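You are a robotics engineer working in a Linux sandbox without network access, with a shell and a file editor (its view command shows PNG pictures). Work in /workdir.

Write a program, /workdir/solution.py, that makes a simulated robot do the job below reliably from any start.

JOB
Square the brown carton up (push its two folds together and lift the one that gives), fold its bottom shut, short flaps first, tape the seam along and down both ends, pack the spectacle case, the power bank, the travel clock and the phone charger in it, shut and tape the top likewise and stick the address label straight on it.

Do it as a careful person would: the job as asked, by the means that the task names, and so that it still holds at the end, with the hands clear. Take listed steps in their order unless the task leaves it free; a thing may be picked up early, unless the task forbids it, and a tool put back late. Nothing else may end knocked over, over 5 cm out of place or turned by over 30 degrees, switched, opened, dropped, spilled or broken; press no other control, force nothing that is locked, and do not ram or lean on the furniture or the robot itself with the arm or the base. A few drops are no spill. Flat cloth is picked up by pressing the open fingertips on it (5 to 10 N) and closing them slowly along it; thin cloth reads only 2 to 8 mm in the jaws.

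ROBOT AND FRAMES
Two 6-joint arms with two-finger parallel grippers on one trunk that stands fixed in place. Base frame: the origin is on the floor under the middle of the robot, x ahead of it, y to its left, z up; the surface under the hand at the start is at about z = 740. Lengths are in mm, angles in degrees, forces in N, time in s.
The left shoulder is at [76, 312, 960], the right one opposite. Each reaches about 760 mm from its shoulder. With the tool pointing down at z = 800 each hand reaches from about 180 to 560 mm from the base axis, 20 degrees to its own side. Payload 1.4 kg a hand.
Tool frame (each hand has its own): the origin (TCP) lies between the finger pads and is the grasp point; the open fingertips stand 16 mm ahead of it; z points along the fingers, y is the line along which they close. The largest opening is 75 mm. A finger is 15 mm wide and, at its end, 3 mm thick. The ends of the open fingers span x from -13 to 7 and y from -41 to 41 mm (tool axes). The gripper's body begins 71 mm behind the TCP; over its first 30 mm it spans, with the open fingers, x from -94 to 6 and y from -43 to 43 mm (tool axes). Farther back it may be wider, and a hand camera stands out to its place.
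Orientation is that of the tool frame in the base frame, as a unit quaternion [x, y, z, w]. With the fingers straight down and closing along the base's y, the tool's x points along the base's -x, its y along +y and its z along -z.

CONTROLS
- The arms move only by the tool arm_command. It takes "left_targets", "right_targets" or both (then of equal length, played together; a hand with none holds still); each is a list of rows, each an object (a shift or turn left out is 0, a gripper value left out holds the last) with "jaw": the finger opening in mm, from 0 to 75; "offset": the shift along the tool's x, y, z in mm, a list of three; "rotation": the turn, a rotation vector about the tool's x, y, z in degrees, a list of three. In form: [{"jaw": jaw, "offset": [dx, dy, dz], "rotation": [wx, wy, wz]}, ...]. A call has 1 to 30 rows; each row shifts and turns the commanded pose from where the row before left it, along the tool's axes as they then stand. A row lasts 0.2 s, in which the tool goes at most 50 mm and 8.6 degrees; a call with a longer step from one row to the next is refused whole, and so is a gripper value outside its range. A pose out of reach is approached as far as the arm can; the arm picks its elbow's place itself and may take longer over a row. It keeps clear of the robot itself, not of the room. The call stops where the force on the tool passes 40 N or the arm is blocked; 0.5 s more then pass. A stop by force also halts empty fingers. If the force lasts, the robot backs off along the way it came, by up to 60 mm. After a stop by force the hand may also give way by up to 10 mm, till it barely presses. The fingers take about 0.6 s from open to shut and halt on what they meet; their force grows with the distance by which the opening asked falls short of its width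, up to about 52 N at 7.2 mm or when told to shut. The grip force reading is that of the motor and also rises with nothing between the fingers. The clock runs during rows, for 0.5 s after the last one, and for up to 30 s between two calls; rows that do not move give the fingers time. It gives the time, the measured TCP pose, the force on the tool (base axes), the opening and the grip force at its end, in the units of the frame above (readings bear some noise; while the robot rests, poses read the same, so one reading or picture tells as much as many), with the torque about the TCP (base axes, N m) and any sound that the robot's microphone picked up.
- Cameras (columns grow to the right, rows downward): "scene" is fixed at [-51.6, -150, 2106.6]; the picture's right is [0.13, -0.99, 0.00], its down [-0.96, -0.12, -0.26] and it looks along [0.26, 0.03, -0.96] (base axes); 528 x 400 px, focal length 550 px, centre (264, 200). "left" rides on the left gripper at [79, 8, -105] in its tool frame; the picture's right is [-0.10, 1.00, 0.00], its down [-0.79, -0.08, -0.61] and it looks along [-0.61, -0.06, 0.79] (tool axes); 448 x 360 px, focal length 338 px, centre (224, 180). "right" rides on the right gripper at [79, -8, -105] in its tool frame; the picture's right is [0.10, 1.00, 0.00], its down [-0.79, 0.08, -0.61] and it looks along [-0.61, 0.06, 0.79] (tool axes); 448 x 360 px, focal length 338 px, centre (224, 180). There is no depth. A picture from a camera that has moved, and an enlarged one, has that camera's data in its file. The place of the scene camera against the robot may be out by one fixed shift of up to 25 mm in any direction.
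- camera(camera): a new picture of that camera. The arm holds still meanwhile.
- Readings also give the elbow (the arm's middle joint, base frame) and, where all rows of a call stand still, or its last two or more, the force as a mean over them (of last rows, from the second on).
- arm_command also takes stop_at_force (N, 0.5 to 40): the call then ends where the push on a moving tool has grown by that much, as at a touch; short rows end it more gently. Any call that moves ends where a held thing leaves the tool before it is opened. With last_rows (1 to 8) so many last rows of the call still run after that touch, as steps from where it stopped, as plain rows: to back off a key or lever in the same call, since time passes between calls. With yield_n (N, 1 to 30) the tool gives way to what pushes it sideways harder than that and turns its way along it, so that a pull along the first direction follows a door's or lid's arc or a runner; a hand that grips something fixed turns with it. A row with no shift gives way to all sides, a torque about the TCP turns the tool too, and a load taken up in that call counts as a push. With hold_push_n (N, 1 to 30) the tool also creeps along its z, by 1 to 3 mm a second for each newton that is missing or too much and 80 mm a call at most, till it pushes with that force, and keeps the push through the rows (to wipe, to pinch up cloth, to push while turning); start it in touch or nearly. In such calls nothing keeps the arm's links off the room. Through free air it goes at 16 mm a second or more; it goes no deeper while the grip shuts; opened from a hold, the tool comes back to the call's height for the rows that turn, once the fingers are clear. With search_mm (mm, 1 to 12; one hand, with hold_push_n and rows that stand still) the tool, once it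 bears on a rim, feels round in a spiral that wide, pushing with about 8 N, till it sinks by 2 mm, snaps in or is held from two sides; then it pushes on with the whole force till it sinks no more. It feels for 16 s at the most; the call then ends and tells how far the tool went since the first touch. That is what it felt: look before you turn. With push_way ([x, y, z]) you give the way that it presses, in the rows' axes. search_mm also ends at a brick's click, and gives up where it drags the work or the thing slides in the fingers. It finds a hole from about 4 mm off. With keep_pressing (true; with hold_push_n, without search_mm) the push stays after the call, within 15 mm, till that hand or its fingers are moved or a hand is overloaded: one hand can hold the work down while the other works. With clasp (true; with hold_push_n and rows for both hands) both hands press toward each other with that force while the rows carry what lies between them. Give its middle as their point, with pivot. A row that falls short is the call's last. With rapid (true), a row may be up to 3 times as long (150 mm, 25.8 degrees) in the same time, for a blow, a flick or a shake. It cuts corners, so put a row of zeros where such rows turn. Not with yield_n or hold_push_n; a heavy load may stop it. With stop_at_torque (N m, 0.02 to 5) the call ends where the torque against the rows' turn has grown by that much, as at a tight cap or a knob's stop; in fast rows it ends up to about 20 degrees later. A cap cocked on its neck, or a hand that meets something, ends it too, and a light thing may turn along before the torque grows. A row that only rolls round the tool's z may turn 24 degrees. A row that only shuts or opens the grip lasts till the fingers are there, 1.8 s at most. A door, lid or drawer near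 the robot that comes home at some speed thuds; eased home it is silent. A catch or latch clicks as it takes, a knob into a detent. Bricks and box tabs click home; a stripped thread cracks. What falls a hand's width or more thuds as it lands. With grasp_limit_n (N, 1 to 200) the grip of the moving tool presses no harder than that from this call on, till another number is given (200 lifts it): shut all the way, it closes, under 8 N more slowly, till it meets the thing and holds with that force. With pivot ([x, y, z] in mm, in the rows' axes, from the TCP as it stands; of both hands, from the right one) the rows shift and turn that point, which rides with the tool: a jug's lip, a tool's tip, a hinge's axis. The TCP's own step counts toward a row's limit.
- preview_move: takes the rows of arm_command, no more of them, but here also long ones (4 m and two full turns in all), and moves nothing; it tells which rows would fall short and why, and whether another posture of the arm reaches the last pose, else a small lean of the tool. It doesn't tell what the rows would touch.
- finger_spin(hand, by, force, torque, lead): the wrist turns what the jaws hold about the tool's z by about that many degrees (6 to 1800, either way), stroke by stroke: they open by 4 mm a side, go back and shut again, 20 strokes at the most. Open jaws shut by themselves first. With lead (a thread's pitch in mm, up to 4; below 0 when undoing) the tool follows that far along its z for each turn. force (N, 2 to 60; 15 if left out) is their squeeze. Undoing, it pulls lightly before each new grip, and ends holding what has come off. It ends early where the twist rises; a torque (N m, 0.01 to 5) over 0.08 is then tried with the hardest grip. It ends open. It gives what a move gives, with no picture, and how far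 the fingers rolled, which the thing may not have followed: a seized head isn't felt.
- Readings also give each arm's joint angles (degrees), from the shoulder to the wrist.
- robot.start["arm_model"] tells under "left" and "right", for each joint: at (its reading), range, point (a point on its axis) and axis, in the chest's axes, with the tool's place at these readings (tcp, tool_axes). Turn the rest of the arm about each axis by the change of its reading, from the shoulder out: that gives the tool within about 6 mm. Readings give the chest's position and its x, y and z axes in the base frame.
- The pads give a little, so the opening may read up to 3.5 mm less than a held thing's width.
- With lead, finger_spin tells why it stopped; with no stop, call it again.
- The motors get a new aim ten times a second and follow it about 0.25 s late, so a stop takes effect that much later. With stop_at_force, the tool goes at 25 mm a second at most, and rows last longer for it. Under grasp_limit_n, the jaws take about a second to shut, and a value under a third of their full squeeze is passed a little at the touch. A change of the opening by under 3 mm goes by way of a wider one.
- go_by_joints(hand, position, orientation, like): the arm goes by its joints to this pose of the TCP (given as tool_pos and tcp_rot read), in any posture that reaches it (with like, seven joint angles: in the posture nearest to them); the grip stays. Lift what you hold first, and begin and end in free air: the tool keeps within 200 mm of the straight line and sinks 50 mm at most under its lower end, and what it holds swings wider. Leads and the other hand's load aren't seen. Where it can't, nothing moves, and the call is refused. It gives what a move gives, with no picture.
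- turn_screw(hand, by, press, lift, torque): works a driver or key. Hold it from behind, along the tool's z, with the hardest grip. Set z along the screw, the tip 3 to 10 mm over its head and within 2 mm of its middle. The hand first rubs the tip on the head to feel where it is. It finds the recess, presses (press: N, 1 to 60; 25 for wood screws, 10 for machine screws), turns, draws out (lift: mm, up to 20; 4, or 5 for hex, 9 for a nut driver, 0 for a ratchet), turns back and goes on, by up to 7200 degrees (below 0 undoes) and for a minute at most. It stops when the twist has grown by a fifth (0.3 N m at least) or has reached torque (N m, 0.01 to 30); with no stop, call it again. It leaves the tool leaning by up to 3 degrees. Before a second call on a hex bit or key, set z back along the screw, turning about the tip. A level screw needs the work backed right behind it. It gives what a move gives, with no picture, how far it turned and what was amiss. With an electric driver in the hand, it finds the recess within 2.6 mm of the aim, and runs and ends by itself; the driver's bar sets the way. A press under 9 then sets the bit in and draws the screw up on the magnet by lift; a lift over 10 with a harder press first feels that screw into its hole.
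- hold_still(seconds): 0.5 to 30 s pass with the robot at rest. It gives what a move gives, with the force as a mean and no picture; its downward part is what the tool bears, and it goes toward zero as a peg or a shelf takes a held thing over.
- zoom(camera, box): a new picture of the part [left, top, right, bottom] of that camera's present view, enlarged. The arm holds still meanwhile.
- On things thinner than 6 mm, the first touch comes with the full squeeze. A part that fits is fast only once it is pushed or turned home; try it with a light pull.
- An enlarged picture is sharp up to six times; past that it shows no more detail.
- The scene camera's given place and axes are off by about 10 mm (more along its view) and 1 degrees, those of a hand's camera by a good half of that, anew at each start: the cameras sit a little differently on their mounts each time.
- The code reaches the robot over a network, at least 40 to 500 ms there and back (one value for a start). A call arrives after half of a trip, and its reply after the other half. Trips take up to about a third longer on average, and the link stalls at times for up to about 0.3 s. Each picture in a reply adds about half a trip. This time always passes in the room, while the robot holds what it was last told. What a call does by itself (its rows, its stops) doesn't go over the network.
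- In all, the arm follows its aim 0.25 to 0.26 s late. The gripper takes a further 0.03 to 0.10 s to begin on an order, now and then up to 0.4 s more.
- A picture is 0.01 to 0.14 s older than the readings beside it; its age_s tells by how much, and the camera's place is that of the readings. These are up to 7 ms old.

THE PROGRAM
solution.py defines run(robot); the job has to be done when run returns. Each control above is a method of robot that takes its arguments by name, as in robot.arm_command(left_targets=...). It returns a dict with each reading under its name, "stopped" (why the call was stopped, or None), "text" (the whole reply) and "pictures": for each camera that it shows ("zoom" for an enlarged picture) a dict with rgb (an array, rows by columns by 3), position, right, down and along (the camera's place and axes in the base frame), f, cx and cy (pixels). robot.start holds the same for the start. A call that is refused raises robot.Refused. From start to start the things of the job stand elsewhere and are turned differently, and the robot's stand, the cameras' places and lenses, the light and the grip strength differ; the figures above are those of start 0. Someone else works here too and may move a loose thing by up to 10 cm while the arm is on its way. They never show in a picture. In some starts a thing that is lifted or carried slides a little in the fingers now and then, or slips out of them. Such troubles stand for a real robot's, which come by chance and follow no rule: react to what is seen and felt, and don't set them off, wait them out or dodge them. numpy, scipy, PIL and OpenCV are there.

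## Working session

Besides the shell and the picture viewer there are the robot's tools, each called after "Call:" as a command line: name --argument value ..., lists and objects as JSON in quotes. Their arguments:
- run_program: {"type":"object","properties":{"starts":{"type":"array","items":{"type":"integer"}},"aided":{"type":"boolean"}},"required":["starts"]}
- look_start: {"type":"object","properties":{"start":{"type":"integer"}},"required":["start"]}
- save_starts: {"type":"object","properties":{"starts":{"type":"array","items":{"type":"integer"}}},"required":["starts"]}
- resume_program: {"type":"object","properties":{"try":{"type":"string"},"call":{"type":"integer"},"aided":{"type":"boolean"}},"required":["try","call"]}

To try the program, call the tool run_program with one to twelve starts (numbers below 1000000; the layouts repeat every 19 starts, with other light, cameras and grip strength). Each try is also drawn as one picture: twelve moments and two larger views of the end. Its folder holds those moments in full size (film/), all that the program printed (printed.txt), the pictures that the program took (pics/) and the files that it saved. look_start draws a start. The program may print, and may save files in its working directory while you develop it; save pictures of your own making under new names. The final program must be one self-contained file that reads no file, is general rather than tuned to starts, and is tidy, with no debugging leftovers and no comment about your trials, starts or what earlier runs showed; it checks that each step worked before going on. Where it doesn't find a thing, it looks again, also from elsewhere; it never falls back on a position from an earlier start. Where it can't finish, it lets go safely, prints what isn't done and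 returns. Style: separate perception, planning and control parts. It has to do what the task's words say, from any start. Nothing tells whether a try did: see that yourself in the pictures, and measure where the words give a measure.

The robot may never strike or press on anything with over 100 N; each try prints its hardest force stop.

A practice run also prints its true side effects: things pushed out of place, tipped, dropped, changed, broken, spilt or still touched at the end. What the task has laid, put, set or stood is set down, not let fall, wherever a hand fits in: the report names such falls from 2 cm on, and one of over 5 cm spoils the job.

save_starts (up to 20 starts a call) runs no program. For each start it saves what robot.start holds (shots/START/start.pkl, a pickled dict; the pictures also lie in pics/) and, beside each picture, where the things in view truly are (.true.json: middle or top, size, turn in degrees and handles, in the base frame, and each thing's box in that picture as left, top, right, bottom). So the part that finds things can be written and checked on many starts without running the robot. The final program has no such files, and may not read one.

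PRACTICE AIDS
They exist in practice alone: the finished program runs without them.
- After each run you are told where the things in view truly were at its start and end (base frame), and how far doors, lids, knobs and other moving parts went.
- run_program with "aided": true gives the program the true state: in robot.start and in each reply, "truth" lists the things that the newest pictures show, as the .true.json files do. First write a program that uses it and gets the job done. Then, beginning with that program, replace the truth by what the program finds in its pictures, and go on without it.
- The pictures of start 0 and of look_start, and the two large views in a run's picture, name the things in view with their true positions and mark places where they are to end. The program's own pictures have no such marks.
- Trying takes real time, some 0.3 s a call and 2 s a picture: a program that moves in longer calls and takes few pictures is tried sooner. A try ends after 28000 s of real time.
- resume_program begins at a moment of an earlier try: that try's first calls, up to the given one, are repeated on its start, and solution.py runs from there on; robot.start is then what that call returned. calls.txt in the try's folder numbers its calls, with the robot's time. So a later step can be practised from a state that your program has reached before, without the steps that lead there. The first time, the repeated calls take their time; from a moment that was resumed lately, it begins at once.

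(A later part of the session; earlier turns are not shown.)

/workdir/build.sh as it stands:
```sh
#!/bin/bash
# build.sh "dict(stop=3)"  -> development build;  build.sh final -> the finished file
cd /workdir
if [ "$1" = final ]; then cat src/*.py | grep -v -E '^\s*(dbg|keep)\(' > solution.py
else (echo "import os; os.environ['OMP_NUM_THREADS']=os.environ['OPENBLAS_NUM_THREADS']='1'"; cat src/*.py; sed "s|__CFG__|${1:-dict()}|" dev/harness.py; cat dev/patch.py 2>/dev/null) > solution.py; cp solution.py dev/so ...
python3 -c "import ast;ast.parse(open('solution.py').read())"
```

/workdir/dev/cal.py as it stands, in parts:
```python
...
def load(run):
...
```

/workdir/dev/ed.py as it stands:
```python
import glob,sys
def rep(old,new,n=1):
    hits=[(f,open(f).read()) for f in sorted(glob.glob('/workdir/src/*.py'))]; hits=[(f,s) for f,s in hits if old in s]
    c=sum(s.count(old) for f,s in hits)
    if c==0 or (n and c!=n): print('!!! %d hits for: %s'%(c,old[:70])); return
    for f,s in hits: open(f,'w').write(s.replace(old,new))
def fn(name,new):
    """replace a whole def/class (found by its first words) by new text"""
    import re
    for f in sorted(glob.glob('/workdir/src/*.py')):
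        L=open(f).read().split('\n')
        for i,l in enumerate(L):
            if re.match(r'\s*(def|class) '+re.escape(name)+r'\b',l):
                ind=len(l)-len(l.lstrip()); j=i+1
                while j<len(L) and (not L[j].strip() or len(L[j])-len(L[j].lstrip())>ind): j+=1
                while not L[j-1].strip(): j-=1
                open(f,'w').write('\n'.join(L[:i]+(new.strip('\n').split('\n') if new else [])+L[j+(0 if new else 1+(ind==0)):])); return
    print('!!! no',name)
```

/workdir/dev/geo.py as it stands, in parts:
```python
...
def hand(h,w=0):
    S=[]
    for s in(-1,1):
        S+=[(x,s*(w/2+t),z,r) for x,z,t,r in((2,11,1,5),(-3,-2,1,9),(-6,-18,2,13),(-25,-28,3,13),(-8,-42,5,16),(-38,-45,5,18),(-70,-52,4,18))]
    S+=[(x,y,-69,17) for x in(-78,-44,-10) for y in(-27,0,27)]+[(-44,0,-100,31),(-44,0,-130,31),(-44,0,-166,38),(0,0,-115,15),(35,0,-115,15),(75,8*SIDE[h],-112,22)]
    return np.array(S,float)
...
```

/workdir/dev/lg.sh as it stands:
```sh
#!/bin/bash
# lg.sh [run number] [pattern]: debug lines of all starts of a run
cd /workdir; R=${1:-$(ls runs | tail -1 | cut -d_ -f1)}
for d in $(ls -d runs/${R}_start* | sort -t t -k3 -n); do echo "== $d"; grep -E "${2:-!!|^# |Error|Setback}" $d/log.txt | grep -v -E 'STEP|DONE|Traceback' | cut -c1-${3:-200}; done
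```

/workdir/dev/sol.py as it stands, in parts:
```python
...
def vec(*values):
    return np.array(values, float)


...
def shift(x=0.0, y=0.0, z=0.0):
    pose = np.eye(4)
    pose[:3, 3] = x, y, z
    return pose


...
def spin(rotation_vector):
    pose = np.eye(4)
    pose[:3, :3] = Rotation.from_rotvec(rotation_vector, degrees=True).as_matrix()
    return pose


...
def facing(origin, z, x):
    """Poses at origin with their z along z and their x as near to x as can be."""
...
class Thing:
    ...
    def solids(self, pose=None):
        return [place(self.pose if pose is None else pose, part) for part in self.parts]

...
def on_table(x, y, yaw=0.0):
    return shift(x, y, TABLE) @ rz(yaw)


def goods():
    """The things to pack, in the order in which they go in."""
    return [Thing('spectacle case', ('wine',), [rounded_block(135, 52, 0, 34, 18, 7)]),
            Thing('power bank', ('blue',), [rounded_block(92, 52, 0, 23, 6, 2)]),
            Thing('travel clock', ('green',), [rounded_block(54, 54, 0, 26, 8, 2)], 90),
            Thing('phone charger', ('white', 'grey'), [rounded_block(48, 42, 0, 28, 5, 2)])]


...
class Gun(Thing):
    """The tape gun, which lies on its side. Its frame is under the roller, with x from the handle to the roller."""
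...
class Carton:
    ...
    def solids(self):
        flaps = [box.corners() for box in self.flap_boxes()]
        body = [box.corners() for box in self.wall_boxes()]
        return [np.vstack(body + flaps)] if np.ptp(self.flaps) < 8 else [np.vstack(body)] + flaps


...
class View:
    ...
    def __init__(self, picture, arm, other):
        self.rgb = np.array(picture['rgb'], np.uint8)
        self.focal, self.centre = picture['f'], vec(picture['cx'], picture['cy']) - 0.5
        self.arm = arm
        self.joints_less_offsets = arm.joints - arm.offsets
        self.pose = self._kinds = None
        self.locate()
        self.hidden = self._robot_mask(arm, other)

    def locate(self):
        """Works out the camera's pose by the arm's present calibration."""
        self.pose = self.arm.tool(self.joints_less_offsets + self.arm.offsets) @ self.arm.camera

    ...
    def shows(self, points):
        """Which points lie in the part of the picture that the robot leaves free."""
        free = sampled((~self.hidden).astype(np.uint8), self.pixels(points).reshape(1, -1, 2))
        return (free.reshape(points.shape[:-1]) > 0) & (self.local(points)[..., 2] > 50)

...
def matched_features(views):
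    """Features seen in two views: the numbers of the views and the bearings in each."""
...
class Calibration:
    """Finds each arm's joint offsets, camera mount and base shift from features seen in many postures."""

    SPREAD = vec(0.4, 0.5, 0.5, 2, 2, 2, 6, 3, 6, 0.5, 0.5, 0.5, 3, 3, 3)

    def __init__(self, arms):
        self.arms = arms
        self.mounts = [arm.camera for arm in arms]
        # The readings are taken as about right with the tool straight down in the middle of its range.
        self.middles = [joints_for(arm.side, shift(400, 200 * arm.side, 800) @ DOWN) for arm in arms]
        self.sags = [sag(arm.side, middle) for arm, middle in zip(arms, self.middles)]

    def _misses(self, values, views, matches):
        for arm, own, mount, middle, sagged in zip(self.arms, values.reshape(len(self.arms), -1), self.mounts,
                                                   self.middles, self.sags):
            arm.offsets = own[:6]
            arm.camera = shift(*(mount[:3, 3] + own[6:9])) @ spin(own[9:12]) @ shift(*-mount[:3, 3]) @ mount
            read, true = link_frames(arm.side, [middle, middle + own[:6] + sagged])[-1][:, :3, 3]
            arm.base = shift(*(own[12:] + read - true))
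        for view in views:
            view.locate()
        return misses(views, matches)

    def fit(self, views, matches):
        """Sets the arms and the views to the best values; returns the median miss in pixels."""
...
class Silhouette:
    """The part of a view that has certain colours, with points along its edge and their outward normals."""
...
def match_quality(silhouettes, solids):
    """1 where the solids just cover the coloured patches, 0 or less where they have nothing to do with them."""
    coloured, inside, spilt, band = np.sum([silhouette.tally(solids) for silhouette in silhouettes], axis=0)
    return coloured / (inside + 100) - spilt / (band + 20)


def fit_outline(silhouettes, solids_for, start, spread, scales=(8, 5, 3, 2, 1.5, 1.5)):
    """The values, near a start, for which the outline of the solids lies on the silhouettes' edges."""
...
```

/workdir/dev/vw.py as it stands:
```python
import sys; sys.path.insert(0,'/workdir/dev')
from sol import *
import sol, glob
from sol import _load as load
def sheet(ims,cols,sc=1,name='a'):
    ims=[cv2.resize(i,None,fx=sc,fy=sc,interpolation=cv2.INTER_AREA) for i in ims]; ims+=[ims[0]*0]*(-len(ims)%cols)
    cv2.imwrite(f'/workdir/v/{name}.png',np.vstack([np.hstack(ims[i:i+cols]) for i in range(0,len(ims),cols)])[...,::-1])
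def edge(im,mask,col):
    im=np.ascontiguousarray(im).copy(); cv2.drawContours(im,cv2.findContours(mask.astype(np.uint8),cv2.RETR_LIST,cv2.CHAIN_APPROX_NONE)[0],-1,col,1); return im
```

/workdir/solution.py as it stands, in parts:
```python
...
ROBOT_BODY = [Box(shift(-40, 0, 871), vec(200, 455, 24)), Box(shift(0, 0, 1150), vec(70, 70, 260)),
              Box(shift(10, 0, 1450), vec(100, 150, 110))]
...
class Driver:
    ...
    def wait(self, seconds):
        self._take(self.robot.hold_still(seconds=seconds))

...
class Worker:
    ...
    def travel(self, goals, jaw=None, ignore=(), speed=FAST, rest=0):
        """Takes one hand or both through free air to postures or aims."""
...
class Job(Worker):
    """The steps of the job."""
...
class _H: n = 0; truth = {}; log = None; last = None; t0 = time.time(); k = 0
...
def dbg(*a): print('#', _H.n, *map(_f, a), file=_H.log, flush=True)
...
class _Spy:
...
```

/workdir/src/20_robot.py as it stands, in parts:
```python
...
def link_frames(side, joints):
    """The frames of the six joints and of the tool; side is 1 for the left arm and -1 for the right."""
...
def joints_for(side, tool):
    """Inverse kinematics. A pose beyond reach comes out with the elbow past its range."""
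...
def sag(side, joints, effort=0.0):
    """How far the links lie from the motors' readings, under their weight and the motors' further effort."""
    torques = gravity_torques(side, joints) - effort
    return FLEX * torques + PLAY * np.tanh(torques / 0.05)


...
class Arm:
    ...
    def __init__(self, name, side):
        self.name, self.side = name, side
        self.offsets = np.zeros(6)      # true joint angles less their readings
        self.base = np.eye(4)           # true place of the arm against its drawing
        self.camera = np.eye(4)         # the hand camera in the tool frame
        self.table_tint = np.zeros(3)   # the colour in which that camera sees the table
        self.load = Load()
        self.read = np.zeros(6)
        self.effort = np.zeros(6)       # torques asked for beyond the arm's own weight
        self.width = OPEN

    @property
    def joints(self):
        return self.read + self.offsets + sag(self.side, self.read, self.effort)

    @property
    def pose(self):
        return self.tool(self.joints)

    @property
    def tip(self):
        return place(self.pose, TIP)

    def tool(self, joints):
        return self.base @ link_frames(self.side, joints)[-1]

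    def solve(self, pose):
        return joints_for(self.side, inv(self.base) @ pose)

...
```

View /workdir/v/a.png

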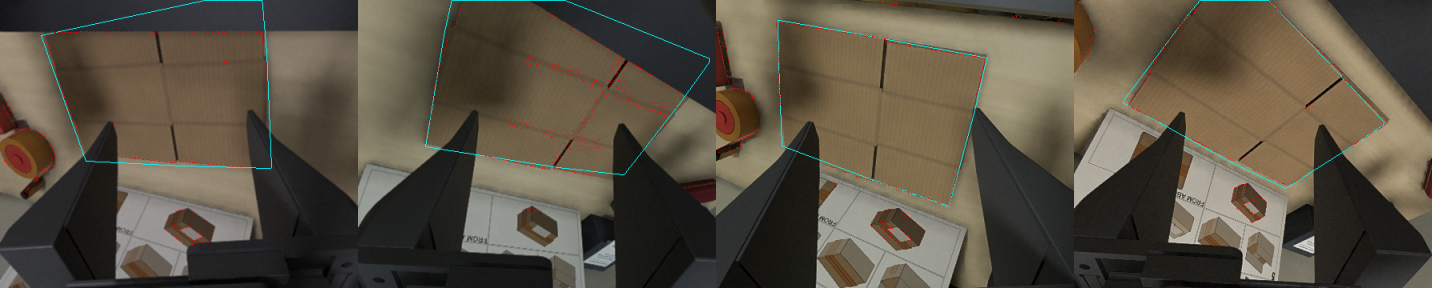

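```bash
cd /workdir && cat dev/cal6.py | head -60; cat > dev/acc.py <<'EOF'
import sys; sys.path.insert(0,'/workdir/dev')
from vw import *
def allviews(run):
    V=[];truth={}
    for f in sorted(glob.glob(f'/workdir/runs/{run}/k_*')):
        d,t=load(f)
        if 'cal' in f: V+=d; ncal=len(d)
        elif 'survey' in f: V+=d[0]; truth=t; sv=d[0]; tint={v.arm.name:v.arm.table_tint for v in sv}
        elif 'carton' in f: V+=d[1]
    arms={v.arm.name:v.arm for v in V[:ncal]}
    for v in V: v.arm=arms[v.arm.name]; v._kinds=None
    st=run.split('start')[1]; s=pickle.load(open(f'/workdir/shots/{int(st)}/start.pkl','rb'))
    for n,a in arms.items():
        a.table_tint=tint[n]; p=s['pictures'][n]
        a.camera=inv(link_frames(a.side,np.delete(np.array(s[n+'_joint angles'],float),2))[-1])@facing(p['position'],p['along'],p['right'])
    return V,ncal,sv,truth,(arms['left'],arms['right'])
def errs(sv,truth):
    E={'left':[],'right':[]}
    for v in sv:
        v.locate()
        for th in goods()[:3]+[Gun()]:
            t=truth.get(th.name) or truth.get('red '+th.name); off=(-141.5,51,0) if 'gun' in th.name else (0,0,0)
            P=on_table(*t['centre'][:2],t['yaw']+90*('gun' not in th.name))@shift(*-vec(*off))
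            if v.shows(th.solids(P)[0]).mean()<.99: continue
            s=[Silhouette(v,th.colours)]
            val=fit_outline(s,lambda x:th.solids(shift(*x)@P),(0,0),(30,30))
            if match_quality(s,th.solids(shift(*val)@P))>.7: E[v.arm.name].append(val)
    return ' '.join(f'{k[0]} n{len(e)} m{np.mean(e,0)} sd{np.std(e,0)}' for k,e in E.items() if e)
if __name__=='__main__':
  for run in sys.argv[1:]:
    V,ncal,sv,truth,arms=allviews(run); C=Calibration(arms)
    for W in (V[:ncal],V):
        t=time.time(); m=matched_features(W); miss=C.fit(W,m); print(run,len(W),len(m[0]),'%.2f'%miss,errs(sv,truth),'%.1fs'%(time.time()-t))
EOF
python3 dev/acc.py 052_start0 052_start9 050_start3 050_start5 050_start10 050_start18
```

```text
from cal import *
np.set_printoptions(precision=1)
FLEX=A(0,.03,.03,.2,.2,0); PLAY=A(0,.15,.15,.15,.15,0)
def true(h,y,q,tau,mv=0):
    p,R,_=fk(h,q+y[:6]+FLEX*tau+PLAY*np.tanh(tau/.05)-A(.14,0,0,0,0,0)*mv); return p+y[12:15],R
W=[('left',(400,-60,820),rx(-55)@rz(-90)@DOWN,0),('left',(450,120,820),frame((1,0,-.45),(0,1,0)),0),('right',(400,-290,820),rx(55)@rz(-90)@DOWN,0),('right',(410,-350,1030),frame((1,0,0),(0,.4,-1)),195),('right',(410,100,950),frame((1,0,0),(0,-1,-.4)),195)]
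for run in sys.argv[1:]:
    D,T,M0=load(run)
    for d in D:
        h=d['cam']; p=A(*d['last'][h+'_tool_pos']); R=Rot.from_quat(d['last'][h+'_tcp_rot']).as_matrix(); d['qm']=ik(h,p,R); c,C=campose(d['pic'])
        d['mount']=(R.T@(c-p),R.T@C); d['tau']=torque(h,d['qm'])
    ref={h:ik(h,A(400,200*SIDE[h],800),DOWN) for h in SIDE}; tr={h:torque(h,ref[h]) for h in SIDE}
    def par(x):
        Y={}
        for k,h in enumerate(SIDE):
            y=x[k*15:][:15].copy(); e=y[12:15].copy(); y[12:15]=0; y[12:15]=e+fk(h,ref[h])[0]-true(h,y,ref[h],tr[h])[0]; Y[h]=y
        return Y
    rng=np.random.default_rng(0)
    for it in range(7):
        S=np.arange(52) if it==0 else np.r_[rng.permutation(26)[:10],26+rng.permutation(26)[:10]]
        M=M0[np.isin(M0[:,0],S)&np.isin(M0[:,1],S)]; a=np.array([unit(D[i]['ray'][k]) for i,_,k,_ in M]); b=np.array([unit(D[j]['ray'][k]) for _,j,_,k in M]); I,J=M[:,0],M[:,1]
        def poses(x):
            P=np.zeros((52,3));Q=np.zeros((52,3,3));Y=par(x)
            for n in S:
                d=D[n]; y=Y[d['cam']]; p,R=true(d['cam'],y,d['qm'],d['tau'],np.sign(d['q']-d['qm'])); P[n]=p+R@(d['mount'][0]+y[6:9]); Q[n]=R@rot(y[9:12])@d['mount'][1]
            return P,Q
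        x,r,sd=gn(lambda x:epi(*poses(x),I,J,a,b),np.zeros(30),np.tile([.4,.5,.5,2,2,2]+[6,3,6]+[.5]*3+[3]*3,2)); Y=par(x); E=[]
        for h,p,R,l in W: q=ik(h,p,R); p,R=true(h,Y[h],q,torque(h,q)); E.append(p+R[:,0]*l)
        if it==0: E0=np.array(E)
        print(len(M),np.median(np.abs(r)).round(2),np.linalg.norm(E-E0,axis=1),x[[6,8,21,23]])
# 0 values [ 0.3  1.5 -1.   3.3  1.4  2.3  1.7  0.4  3.   0.2  0.6 -0.1 -5.2  1.5  3.1 -0.4  1.2  0.1 -2.3  1.2 -1.5  3.8 -6.7 -8.3 -0.1  0.2  0.3  5.2 -1.5 -3.1]
052_start0 22 4142 0.53 l n2 m[-4.2 -2.7] sd[2.3 0.8] r n2 m[ 1.2 -1.7] sd[2.4 1.6] 3.3s
# 0 values [-0.2  1.4 -1.2  3.7  1.4  1.9  7.4  0.3 -7.5 -0.   0.4 -0.1  0.2  0.   1.6 -0.2  1.5 -0.2 -2.3  1.  -1.5  0.2 -6.3 -2.7 -0.1  0.5  0.3 -0.2 -0.  -1.6]
052_start0 34 5114 0.62 l n3 m[-2.  -3.8] sd[0.7 0.9] r n2 m[-2.  -1.8] sd[0.4 0.7] 4.5s
# 0 values [-0.2  1.4 -0.1 -2.8  0.2  0.2 -5.2  3.2  6.5  0.   0.1 -0.2  1.8  0.4 -0.3 -0.   1.4 -0.2  0.6 -1.8 -1.2  8.6  0.5 -6.3  0.4  0.1 -0.1 -1.8 -0.4  0.3]
052_start9 22 3267 0.43 l n3 m[ 2.2 -4.6] sd[2. 1.] r n2 m[1.8 0.4] sd[0.1 0.9] 2.2s
# 0 values [ 0.   1.4  0.2 -3.1  0.2  0.7 -6.1  3.  12.1  0.2 -0.  -0.2  0.2  1.2  0.2  0.   1.1  0.   0.6 -1.9 -1.4  8.   0.8 -7.2  0.6  0.1 -0.2 -0.2 -1.2 -0.2]
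052_start9 34 3847 0.46 l n3 m[ 1.1 -1.2] sd[0.7 0.9] r n2 m[3.5 0.3] sd[0.  0.4] 2.9sTraceback (most recent call last):
  File "/workdir/dev/acc.py", line 31, in <module>
    V,ncal,sv,truth,arms=allviews(run); C=Calibration(arms)
                         ~~~~~~~~^^^^^
  File "/workdir/dev/acc.py", line 14, in allviews
    a.table_tint=tint[n]; p=s['pictures'][n]
                 ^^^^
UnboundLocalError: cannot access local variable 'tint' where it is not associated with a value
```

```bash
cd /workdir && ls runs/052_start9/pics | head -5; cat runs/052_start9/pics/$(ls runs/052_start9/pics | grep json | sed -n 4p); cat > /tmp/a.py <<'EOF'
import sys; sys.path.insert(0,'dev')
from acc import *
run='052_start0'
V,ncal,sv,truth,arms=allviews(run)
js=[f for f in sorted(glob.glob(f'runs/{run}/pics/*.json')) if 'true' not in f and not f.split('/')[-1].startswith('000')]
np.set_printoptions(precision=2)
for v,f in list(zip(V,js))[:22]:
    p=json.load(open(f)); a=v.arm
    q=joints_for(a.side,facing(p['position'],p['along'],p['right'])@inv(a.camera))
    print(f[-18:],q.round(),q+sag(a.side,q)-v.joints_less_offsets)
EOF
python3 /tmp/a.py; cd dev; sed -i 's/for it in range(7)/for it in range(1)/; s/x\[\[6,8,21,23\]\]/x/' cal6.py; python3 cal6.py 044_start9 044_start12 044_start2 044_start5
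```

```text
000_left.json
000_left.png
000_right.json
000_right.png
000_scene.json
{"position": [282.3, 96.9, 1154.8], "right": [0.4724, 0.8575, -0.2038], "down": [0.3891, 0.0045, 0.9212], "along": [0.7908, -0.5144, -0.3315], "f": 338.5, "cx": 224.0, "cy": 180.0, "age_s": 0.044}pics/003_left.json [ -32.  -18.   98.   78.   40. -104.] [ 0.33  0.14  0.02 -0.42  0.16  0.28]
ics/005_right.json [-49. -44. 122.  73.  35.  19.] [-0.35 -0.08  0.07  0.3  -0.15 -0.29]
pics/009_left.json [ 31. -40. 104.  48.  94. -95.] [-0.26  0.29 -0.17 -0.08 -0.3  -0.21]
ics/010_right.json [ -2. -45. 152.  10.  82. -13.] [ 0.22 -0.05 -0.22  0.2   0.12  0.08]
pics/012_left.json [ 34.  22.  44.  75.  90. -93.] [-0.01  0.4  -0.66  0.23  0.05 -0.14]
ics/013_right.json [-47. -10. 167. -52.  28. -73.] [ 0.03 -0.73  0.03  0.28  0.21  0.39]
pics/017_left.json [ 32.   8. 124. -10.  69.  -9.] [-0.18  0.22 -0.26  0.09 -0.07 -0.08]
ics/018_right.json [ 18.  16. 156. -71. 113. -90.] [ 0.53 -0.49 -0.15  0.44  0.44  0.09]
pics/023_left.json [ -23.  -12.  154.  -21.   27. -100.] [ 0.04  0.32 -0.34 -0.12  0.28  0.03]
ics/024_right.json [ 21.   7. 166. -73. 108.  59.] [-0.1   0.05  0.07 -0.23  0.01  0.02]
pics/026_left.json [ 66.  17. 162. -82. 123. -90.] [-0.25 -0.32 -0.14  0.43 -0.34 -0.07]
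ics/027_right.json [-37.  28. 149. -81.  14. 101.] [ 0.04  0.22  0.2  -0.81  0.11  0.37]
pics/031_left.json [105. -52. 149.  50. 169. -52.] [-0.86 -1.63  0.71 -3.14 -0.43 -4.17]
ics/032_right.json [-47.   9. 121.  68.  12. 112.] [ 0.07 -0.81  0.63 -0.5  -0.26  0.7 ]
pics/037_left.json [ 45. -59. 125.  52.  74.  74.] [ 0.2   0.15  0.01 -0.24  0.25  0.14]
ics/038_right.json [ 39. -69. 160.  18. 121. 104.] [ 0.81 -0.03  0.11 -0.04  0.6   0.24]
pics/044_left.json [-23.  11. 117.  75.   9.  40.] [ 0.15 -0.55  0.11 -1.03 -0.18  1.43]
ics/045_right.json [ 78. -56. 133.  76. 162. -83.] [ 0.74  1.15 -0.43  0.78  0.38  1.63]
pics/048_left.json [ 20.  32.  36.  77.  54. 107.] [ 0.33  0.43 -0.75  0.16  0.1   0.19]
ics/049_right.json [   6.   20.   46.   77.   94. -100.] [ 0.35  0.27 -0.6  -0.15  0.26 -0.26]
pics/053_left.json [ -1.  12. 150. -50.  19. 110.] [ 0.09 -0.01 -0.15 -0.22  0.13  0.32]
ics/054_right.json [-62. -29. 142.  59.  34. -89.] [ 0.06 -0.24 -0.15  0.03 -0.07  0.41]
8672 0.34 [0. 0. 0. 0. 0.] [-0.   0.1  0.6 -2.9  0.1  1.2 -7.   0.2 11.  -0.   0.2 -0.1 -0.4  0.7 -1.4 -0.1  0.6  0.1  1.  -1.9 -1.4  7.3  1.4 -8.1  0.7  0.  -0.2  0.4 -0.7  1.4]
28954 0.41 [0. 0. 0. 0. 0.] [ 0.2  1.   0.1 -0.3 -0.   2.6 -0.7 -0.7  0.7  0.5  0.2 -0.  -0.8  4.3  1.4  0.1  0.1  0.1  3.   1.4  0.4 -3.5 -2.2 -7.3  0.3 -0.3  0.1  0.8 -4.3 -1.4]Traceback (most recent call last):
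  File "/workdir/dev/cal6.py", line 8, in <module>
    D,T,M0=load(run)
           ~~~~^^^^^
  File "/workdir/dev/cal.py", line 7, in load
    D,T=pickle.load(open(f'../runs/{run}/cal.pkl','rb')); D=[d for d in D if d['cam']!='scene']
                    ~~~~^^^^^^^^^^^^^^^^^^^^^^^^^^^^^^^
FileNotFoundError: [Errno 2] No such file or directory: '../runs/044_start2/cal.pkl'
```

```bash
cd /workdir && cat > /tmp/a.py <<'EOF'
import sys; sys.path.insert(0,'dev')
from acc import *
np.set_printoptions(precision=2)
def cmp(s,n,side):
    P=np.eye(4); P[:3,:3]=Rotation.from_quat(s[n+'_tcp_rot']).as_matrix(); P[:3,3]=s[n+'_tool_pos']
    return joints_for(side,P)-np.delete(np.array(s[n+'_joint angles'],float),2)
for st in range(2):
    s=pickle.load(open(f'shots/{st}/start.pkl','rb')); print(cmp(s,'left',1),cmp(s,'right',-1), s['left_tcp_rot'])
D,T=pickle.load(open('runs/044_start9/cal.pkl','rb'))
for d in [d for d in D if d['cam']=='left'][:8]: print(cmp(d['last'],'left',1))
print(D[3].keys())
EOF
python3 /tmp/a.py; grep -n "camera\|hold" runs/044_start9/calls.txt | head -4; head -12 runs/044_start9/calls.txt; head -12 runs/052_start0/calls.txt; grep -n "def run" -A28 runs/044_start9/solution.py | tail -32
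```

```text
[ 0.14 -0.03 -0.01 -0.01  0.07  0.16] [ 0.    0.07  0.05 -0.02  0.04 -0.01] [-0.002, 1.0, 0.01, 0.001]
[ 0.01 -0.11  0.07 -0.07  0.    0.04] [0.03 0.01 0.04 0.02 0.11 0.03] [-0.002, 1.0, 0.006, -0.004]
[ 0.11  0.05 -0.02 -0.14  0.1   0.23]
[-0.01  0.05 -0.01  0.07 -0.04  0.02]
[-0.05 -0.05  0.06  0.   -0.06  0.02]
[-0.06 -0.04  0.12 -0.11 -0.02  0.  ]
[ 0.06  0.09 -0.14  0.17  0.12  0.03]
[ 0.01  0.02  0.    0.05  0.07 -0.  ]
[-0.02  0.09 -0.07  0.01 -0.11  0.03]
[ 0.04  0.03 -0.03 -0.02  0.13 -0.04]
dict_keys(['cam', 'pic', 'last', 'q'])
3:3 5.5 s camera
5:5 10.5 s hold_still
6:6 10.7 s camera
8:8 15.2 s hold_still
1 2.0 s arm_command
2 5.3 s arm_command
3 5.5 s camera
4 9.3 s arm_command
5 10.5 s hold_still
6 10.7 s camera
7 14.1 s arm_command
8 15.2 s hold_still
9 15.4 s camera
10 18.2 s arm_command
11 19.4 s hold_still
12 19.6 s camera
1 0.9 s go_by_joints
2 4.9 s arm_command
3 5.2 s camera
4 5.6 s camera
5 6.7 s go_by_joints
6 10.2 s arm_command
7 10.5 s camera
8 10.8 s camera
9 13.8 s arm_command
10 14.1 s camera
11 14.4 s camera
12 18.1 s arm_command
4:def run(robot):
5-    L=Lab(robot); rng=np.random.default_rng(1); B=[(A(600,0,700),np.eye(3),A(600,1500,150))]; D=[]
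6-    lf=A(*L.truth['carton leaflet']['centre']); home=dict(L.cmd)
7-    import geo; geo.print=lambda *a:None
8-    for h in SIDE: L.jm(h,*fk(h,A(-35,0,85,80,90,0))[:2])
9-    D.append(dict(cam='scene',pic=L.cam('scene')))
10-    for h in SIDE:
11-        n=0; home=L.cmd[h]
12-        while n<26:
13-            X=lf+[-60-rng.random()*60,rng.normal()*90+40,rng.normal()*50-40]
14-            q=A(rng.uniform(-25,70),rng.uniform(-40,70),rng.uniform(40,150),rng.uniform(-75,80),rng.uniform(15,165),rng.uniform(-110,110))
15-            p,R,_=fk(h,q); c=p+R@[79,0,-105]
16-            if unit(X-c)@R@[-.61,0,.79]<.94 or np.linalg.norm(X-c)<250 or c[0]>lf[0]-200: continue
17-            S=arm(h,q,75)[:-14]
18-            if min(boxgap(S,*b) for b in world(L)+B)<40: continue
19-            o='left' if h=='right' else 'right'
20-            if gap(arm(h,q),arm(o,ik(o,*L.pose(o))))<50 or gap(S,arm(h,q)[-14:-7])<30: continue
21-            try: plan(L,h,p,R,B,w=75,m=30)
22-            except TypeError: continue
23-            r=L.call('hold_still',seconds=.5); e=L.extra()
24-            D.append(dict(cam=h,pic=L.cam(h),last=dict(L.last),q=q)); n+=1
25-            if np.linalg.norm(L.pose(h)[0]-p)>25: print('off',h,n,L.st(h)); L.gj(h,*L.pose(h))
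26-        plan(L,h,*home,B,w=75)
27-    pickle.dump((D,L.truth),open('cal.pkl','wb')); L.done()
```

```bash
cd /workdir && cat > dev/exp.sh <<'EOF'
#!/bin/bash
# exp.sh "cfg" < patch : one-off development build with a patch
cd /workdir; ./build.sh "$1"; cat >> solution.py
EOF
chmod +x dev/exp.sh; dev/exp.sh <<'EOF'
def run(robot):
    _H.log = open('log.txt', 'w'); np.set_printoptions(precision=2)
    spy=_Spy(robot); job = Job(spy); h=job.left
    job.planner.obstacles = {'robot': ROBOT_BODY}
    def q(s,n='left'):
        P=np.eye(4); P[:3,:3]=Rotation.from_quat(s[n+'_tcp_rot']).as_matrix(); P[:3,3]=s[n+'_tool_pos']
        return joints_for(1,P)
    for goal,rest in ((vec(10,-20,110,40,60,40),2),(vec(-20,20,70,70,110,-40),0),(vec(10,-20,110,40,60,40),8)):
        job.travel({h: goal}, 75, rest=rest)
        dbg('end',_H.last['clock'],h.command-h.read,h.command-q(_H.last))
        for k in range(4):
            r=spy.camera(camera='left'); p=r['pictures']['left']
            dbg('cam',r.get('clock'),h.command-joints_for(1,facing(p['position'],p['along'],p['right'])@inv(h.camera)))
        job.driver.wait(0.5); dbg('hold',_H.last['clock'],h.command-h.read,h.command-q(_H.last))
    dbg(list(r))
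EOF
```

```text
(no output)
```

Call:
resume_program --try "052_start9" --call 1

```text
start 9: the program crashed; ended at 1 s after 0 calls; force stops 0; side effects: none; picture: runs/054_start9/film.png
truly, at the start (base frame, mm): spectacle case middle [219.0, 194.0, 757.0], turned 149.0 degrees; brown carton inside top [295.0, -145.0, 818.0], turned -90.0 degrees; power bank middle [363.0, 45.0, 751.0], turned 102.0 degrees; travel clock middle [380.0, 220.0, 753.0], turned 115.0 degrees; phone charger middle [497.0, 243.0, 754.0], turned 21.0 degrees; address label middle [510.0, 120.0, 815.0], turned -90.0 degrees; brown carton left bottom flap middle [255.0, -110.0, 748.0], turned to 0.0 degrees (shut 90.0, open 0.0); brown carton left wall middle [340.0, -110.0, 748.0], turned to 2.0 degrees (shut 90.0, open 0.0); brown carton front bottom flap middle [251.0, -145.0, 742.0], turned to 0.0 degrees (shut 90.0, open 0.0); brown carton left top flap middle [425.0, -110.0, 748.0], turned to 0.0 degrees (shut 90.0, open 0.0); brown carton back wall middle [340.0, -295.0, 751.0], turned to 178.0 degrees (shut 90.0, open 0.0); brown carton back bottom flap middle [251.0, -295.0, 751.0], turned to 0.0 degrees (shut 90.0, open 0.0); brown carton front top flap middle [429.0, -145.0, 742.0], turned to 0.0 degrees (shut 90.0, open 0.0); brown carton back top flap middle [429.0, -295.0, 751.0], turned to 0.0 degrees (shut 90.0, open 0.0); carton leaflet middle [569.0, -210.0, 883.0], turned -90.0 degrees; label feeder middle [536.0, 120.0, 777.0], turned -90.0 degrees
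truly, at the end (base frame, mm): spectacle case middle [219.0, 194.0, 757.0], turned 149.0 degrees; brown carton inside top [295.0, -145.0, 818.0], turned -90.0 degrees; power bank middle [363.0, 45.0, 751.0], turned 102.0 degrees; travel clock middle [380.0, 220.0, 753.0], turned 115.0 degrees; phone charger middle [497.0, 243.0, 754.0], turned 21.0 degrees; address label middle [510.0, 120.0, 815.0], turned -90.0 degrees; brown carton left bottom flap middle [255.0, -110.0, 748.0], turned to 0.0 degrees (shut 90.0, open 0.0); brown carton left wall middle [340.0, -110.0, 748.0], turned to 2.0 degrees (shut 90.0, open 0.0); brown carton front bottom flap middle [251.0, -145.0, 742.0], turned to 0.0 degrees (shut 90.0, open 0.0); brown carton left top flap middle [425.0, -110.0, 748.0], turned to 0.0 degrees (shut 90.0, open 0.0); brown carton back wall middle [340.0, -295.0, 751.0], turned to 178.0 degrees (shut 90.0, open 0.0); brown carton back bottom flap middle [251.0, -295.0, 751.0], turned to 0.0 degrees (shut 90.0, open 0.0); brown carton front top flap middle [429.0, -145.0, 742.0], turned to 0.0 degrees (shut 90.0, open 0.0); brown carton back top flap middle [429.0, -295.0, 751.0], turned to 0.0 degrees (shut 90.0, open 0.0); carton leaflet middle [569.0, -210.0, 883.0], turned -90.0 degrees; label feeder middle [536.0, 120.0, 777.0], turned -90.0 degrees
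truly, parts that move: brown carton left bottom flap turns from 90 (shut) to 0 (open) degrees: 0 at the start, 0 to 0 on the way, 0 at the end; brown carton left wall turns from 90 (shut) to 0 (open) degrees: 2 at the start, 2 to 2 on the way, 2 at the end; brown carton front bottom flap turns from 90 (shut) to 0 (open) degrees: 0 at the start, 0 to 0 on the way, 0 at the end; brown carton left top flap turns from 90 (shut) to 0 (open) degrees: 0 at the start, 0 to 0 on the way, 0 at the end; brown carton back wall turns from 90 (shut) to 0 (open) degrees: 178 at the start, 178 to 178 on the way, 178 at the end; brown carton back bottom flap turns from 90 (shut) to 0 (open) degrees: 0 at the start, 0 to 0 on the way, 0 at the end; brown carton front top flap turns from 90 (shut) to 0 (open) degrees: 0 at the start, 0 to 0 on the way, 0 at the end; brown carton back top flap turns from 90 (shut) to 0 (open) degrees: 0 at the start, 0 to 0 on the way, 0 at the end
Traceback (most recent call last):
  File "solution.py", line 1719, in run
    spy=_Spy(robot); job = Job(spy); h=job.left
                           ~~~^^^^^
  File "solution.py", line 1474, in __init__
    super().__init__(robot)
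    ~~~~~~~~~~~~~~~~^^^^^^^
  File "solution.py", line 1278, in __init__
    self.driver = Driver(robot)
                  ~~~~~~^^^^^^^
  File "solution.py", line 1156, in __init__
    picture = robot.start['pictures'][hand.name]
              ~~~~~~~~~~~~~~~~~~~~~~~^^^^^^^^^^^
KeyError: 'left'
```

```bash
cd /workdir && dev/lg.sh "" "" 400
```

```text
== runs/054_start9
```

Call:
run_program --starts '[9]' --aided true

```text
start 9: the program ran to its end; ended at 19 s after 19 calls; force stops 0; side effects: none; picture: runs/055_start9/film.png
truly, at the start (base frame, mm): spectacle case middle [219.0, 194.0, 757.0], turned 149.0 degrees; brown carton inside top [295.0, -145.0, 818.0], turned -90.0 degrees; power bank middle [363.0, 45.0, 751.0], turned 102.0 degrees; travel clock middle [380.0, 220.0, 753.0], turned 115.0 degrees; phone charger middle [497.0, 243.0, 754.0], turned 21.0 degrees; address label middle [510.0, 120.0, 815.0], turned -90.0 degrees; brown carton left bottom flap middle [255.0, -110.0, 748.0], turned to 0.0 degrees (shut 90.0, open 0.0); brown carton left wall middle [340.0, -110.0, 748.0], turned to 2.0 degrees (shut 90.0, open 0.0); brown carton front bottom flap middle [251.0, -145.0, 742.0], turned to 0.0 degrees (shut 90.0, open 0.0); brown carton left top flap middle [425.0, -110.0, 748.0], turned to 0.0 degrees (shut 90.0, open 0.0); brown carton back wall middle [340.0, -295.0, 751.0], turned to 178.0 degrees (shut 90.0, open 0.0); brown carton back bottom flap middle [251.0, -295.0, 751.0], turned to 0.0 degrees (shut 90.0, open 0.0); brown carton front top flap middle [429.0, -145.0, 742.0], turned to 0.0 degrees (shut 90.0, open 0.0); brown carton back top flap middle [429.0, -295.0, 751.0], turned to 0.0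 degrees (shut 90.0, open 0.0); carton leaflet middle [569.0, -210.0, 883.0], turned -90.0 degrees; label feeder middle [536.0, 120.0, 777.0], turned -90.0 degrees
truly, at the end (base frame, mm): spectacle case middle [219.0, 194.0, 757.0], turned 149.0 degrees; brown carton inside top [295.0, -145.0, 818.0], turned -90.0 degrees; power bank middle [363.0, 45.0, 751.0], turned 102.0 degrees; travel clock middle [380.0, 220.0, 753.0], turned 115.0 degrees; phone charger middle [497.0, 243.0, 754.0], turned 21.0 degrees; address label middle [510.0, 120.0, 815.0], turned -90.0 degrees; brown carton left bottom flap middle [255.0, -110.0, 748.0], turned to 0.0 degrees (shut 90.0, open 0.0); brown carton left wall middle [340.0, -110.0, 748.0], turned to 2.0 degrees (shut 90.0, open 0.0); brown carton front bottom flap middle [251.0, -145.0, 742.0], turned to 0.0 degrees (shut 90.0, open 0.0); brown carton left top flap middle [425.0, -110.0, 748.0], turned to 0.0 degrees (shut 90.0, open 0.0); brown carton back wall middle [340.0, -295.0, 751.0], turned to 178.0 degrees (shut 90.0, open 0.0); brown carton back bottom flap middle [251.0, -295.0, 751.0], turned to 0.0 degrees (shut 90.0, open 0.0); brown carton front top flap middle [429.0, -145.0, 742.0], turned to 0.0 degrees (shut 90.0, open 0.0); brown carton back top flap middle [429.0, -295.0, 751.0], turned to 0.0 degrees (shut 90.0, open 0.0); carton leaflet middle [569.0, -210.0, 883.0], turned -90.0 degrees; label feeder middle [536.0, 120.0, 777.0], turned -90.0 degrees
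truly, parts that move: brown carton left bottom flap turns from 90 (shut) to 0 (open) degrees: 0 at the start, 0 to 0 on the way, 0 at the end; brown carton left wall turns from 90 (shut) to 0 (open) degrees: 2 at the start, 2 to 2 on the way, 2 at the end; brown carton front bottom flap turns from 90 (shut) to 0 (open) degrees: 0 at the start, 0 to 0 on the way, 0 at the end; brown carton left top flap turns from 90 (shut) to 0 (open) degrees: 0 at the start, 0 to 0 on the way, 0 at the end; brown carton back wall turns from 90 (shut) to 0 (open) degrees: 178 at the start, 178 to 178 on the way, 178 at the end; brown carton back bottom flap turns from 90 (shut) to 0 (open) degrees: 0 at the start, 0 to 0 on the way, 0 at the end; brown carton front top flap turns from 90 (shut) to 0 (open) degrees: 0 at the start, 0 to 0 on the way, 0 at the end; brown carton back top flap turns from 90 (shut) to 0 (open) degrees: 0 at the start, 0 to 0 on the way, 0 at the end
```

```bash
cd /workdir && dev/lg.sh "" "" 400
```

```text
== runs/055_start9
# 2 end 3.9 [ 0.01 -0.38  0.25 -0.33 -0.61  0.02] [-0.08 -0.37  0.21 -0.31 -0.82  0.01]
# 3 cam None [ 0.04 -0.45  0.39 -0.46 -0.62  0.11]
# 4 cam None [ 0.04 -0.46  0.39 -0.46 -0.62  0.11]
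# 5 cam None [ 0.04 -0.46  0.39 -0.46 -0.61  0.11]
# 6 cam None [ 0.04 -0.46  0.39 -0.46 -0.61  0.11]
# 7 hold 6.2 [ 0.01 -0.38  0.15 -0.33 -0.61  0.02] [-0.09 -0.34  0.17 -0.3  -0.82  0.01]
# 8 end 9.5 [-0.21  0.34  0.01 -0.01  0.61 -0.52] [-0.25  0.42 -0.12  0.08  0.64 -0.48]
# 9 cam None [-0.19  0.29  0.04  0.06  0.59 -0.57]
# 10 cam None [-0.18  0.29  0.04  0.06  0.59 -0.57]
# 11 cam None [-0.18  0.29  0.04  0.06  0.59 -0.57]
# 12 cam None [-0.18  0.29  0.04  0.06  0.59 -0.57]
# 13 hold 11.8 [-0.21  0.34  0.01 -0.01  0.61 -0.52] [-0.27  0.27  0.11 -0.13  0.55 -0.62]
# 14 end 16.9 [ 0.11 -0.48  0.75 -0.73 -0.61  0.52] [ 0.11 -0.49  0.7  -0.71 -0.56  0.47]
# 15 cam None [ 0.07 -0.55  0.85 -0.83 -0.61  0.52]
# 16 cam None [ 0.07 -0.55  0.85 -0.83 -0.61  0.52]
# 17 cam None [ 0.07 -0.55  0.85 -0.83 -0.61  0.52]
# 18 cam None [ 0.07 -0.55  0.85 -0.83 -0.61  0.52]
# 19 hold 19.2 [ 0.01 -0.48  0.75 -0.73 -0.61  0.52] [ 0.09 -0.47  0.69 -0.71 -0.59  0.45]
# 19 ['stopped', 'text', 'taken', 'truth', 'pictures']
```

```bash
cd /workdir && cat > /tmp/e.py <<'EOF'
import sys; sys.path.insert(0,'dev')
from ed import *
rep("""        self.camera = np.eye(4)         # the hand camera in the tool frame
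""","""        self.mount = np.eye(4)          # the hand camera in the tool frame, as the robot gives it
        self.mount_error = np.eye(4)    # the true camera against that
""")
rep("""    @property
    def tip(self):""","""    @property
    def camera(self):
        return self.mount @ self.mount_error

    def mount_in(self, picture):
        \"\"\"The camera's mount by a picture's data, which also makes up for the rounding of the joint readings.\"\"\"
        return inv(link_frames(self.side, self.read)[-1]) @ facing(picture['position'], picture['along'], picture['right'])

    @property
    def tip(self):""")
rep("""            picture = robot.start['pictures'][hand.name]
            hand.camera = inv(link_frames(hand.side, hand.read)[-1]) @ facing(
                picture['position'], picture['along'], picture['right'])
""","""            hand.mount = hand.mount_in(robot.start['pictures'][hand.name])
""")
rep("        self.arm = arm\n        self.joints_less","        self.arm, self.mount = arm, arm.mount_in(picture)\n        self.joints_less")
rep("+ self.arm.offsets) @ self.arm.camera","+ self.arm.offsets) @ self.mount @ self.arm.mount_error")
rep("SPREAD = vec(0.4, 0.5, 0.5, 2, 2, 2, 6, 3, 6,","SPREAD = vec(0.4, 0.5, 0.5, 2, 2, 2, 4, 4, 7,")
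rep("        self.mounts = [arm.camera for arm in arms]\n","")
rep("""        for arm, own, mount, middle, sagged in zip(self.arms, values.reshape(len(self.arms), -1), self.mounts,
                                                   self.middles, self.sags):
            arm.offsets = own[:6]
            arm.camera = shift(*(mount[:3, 3] + own[6:9])) @ spin(own[9:12]) @ shift(*-mount[:3, 3]) @ mount
""","""        for arm, own, middle, sagged in zip(self.arms, values.reshape(len(self.arms), -1), self.middles, self.sags):
            arm.offsets, arm.mount_error = own[:6], shift(*own[6:9]) @ spin(own[9:12])
""")
EOF
python3 /tmp/e.py; ./build.sh "dict(stop=2)"
```

```text
(no output)
```

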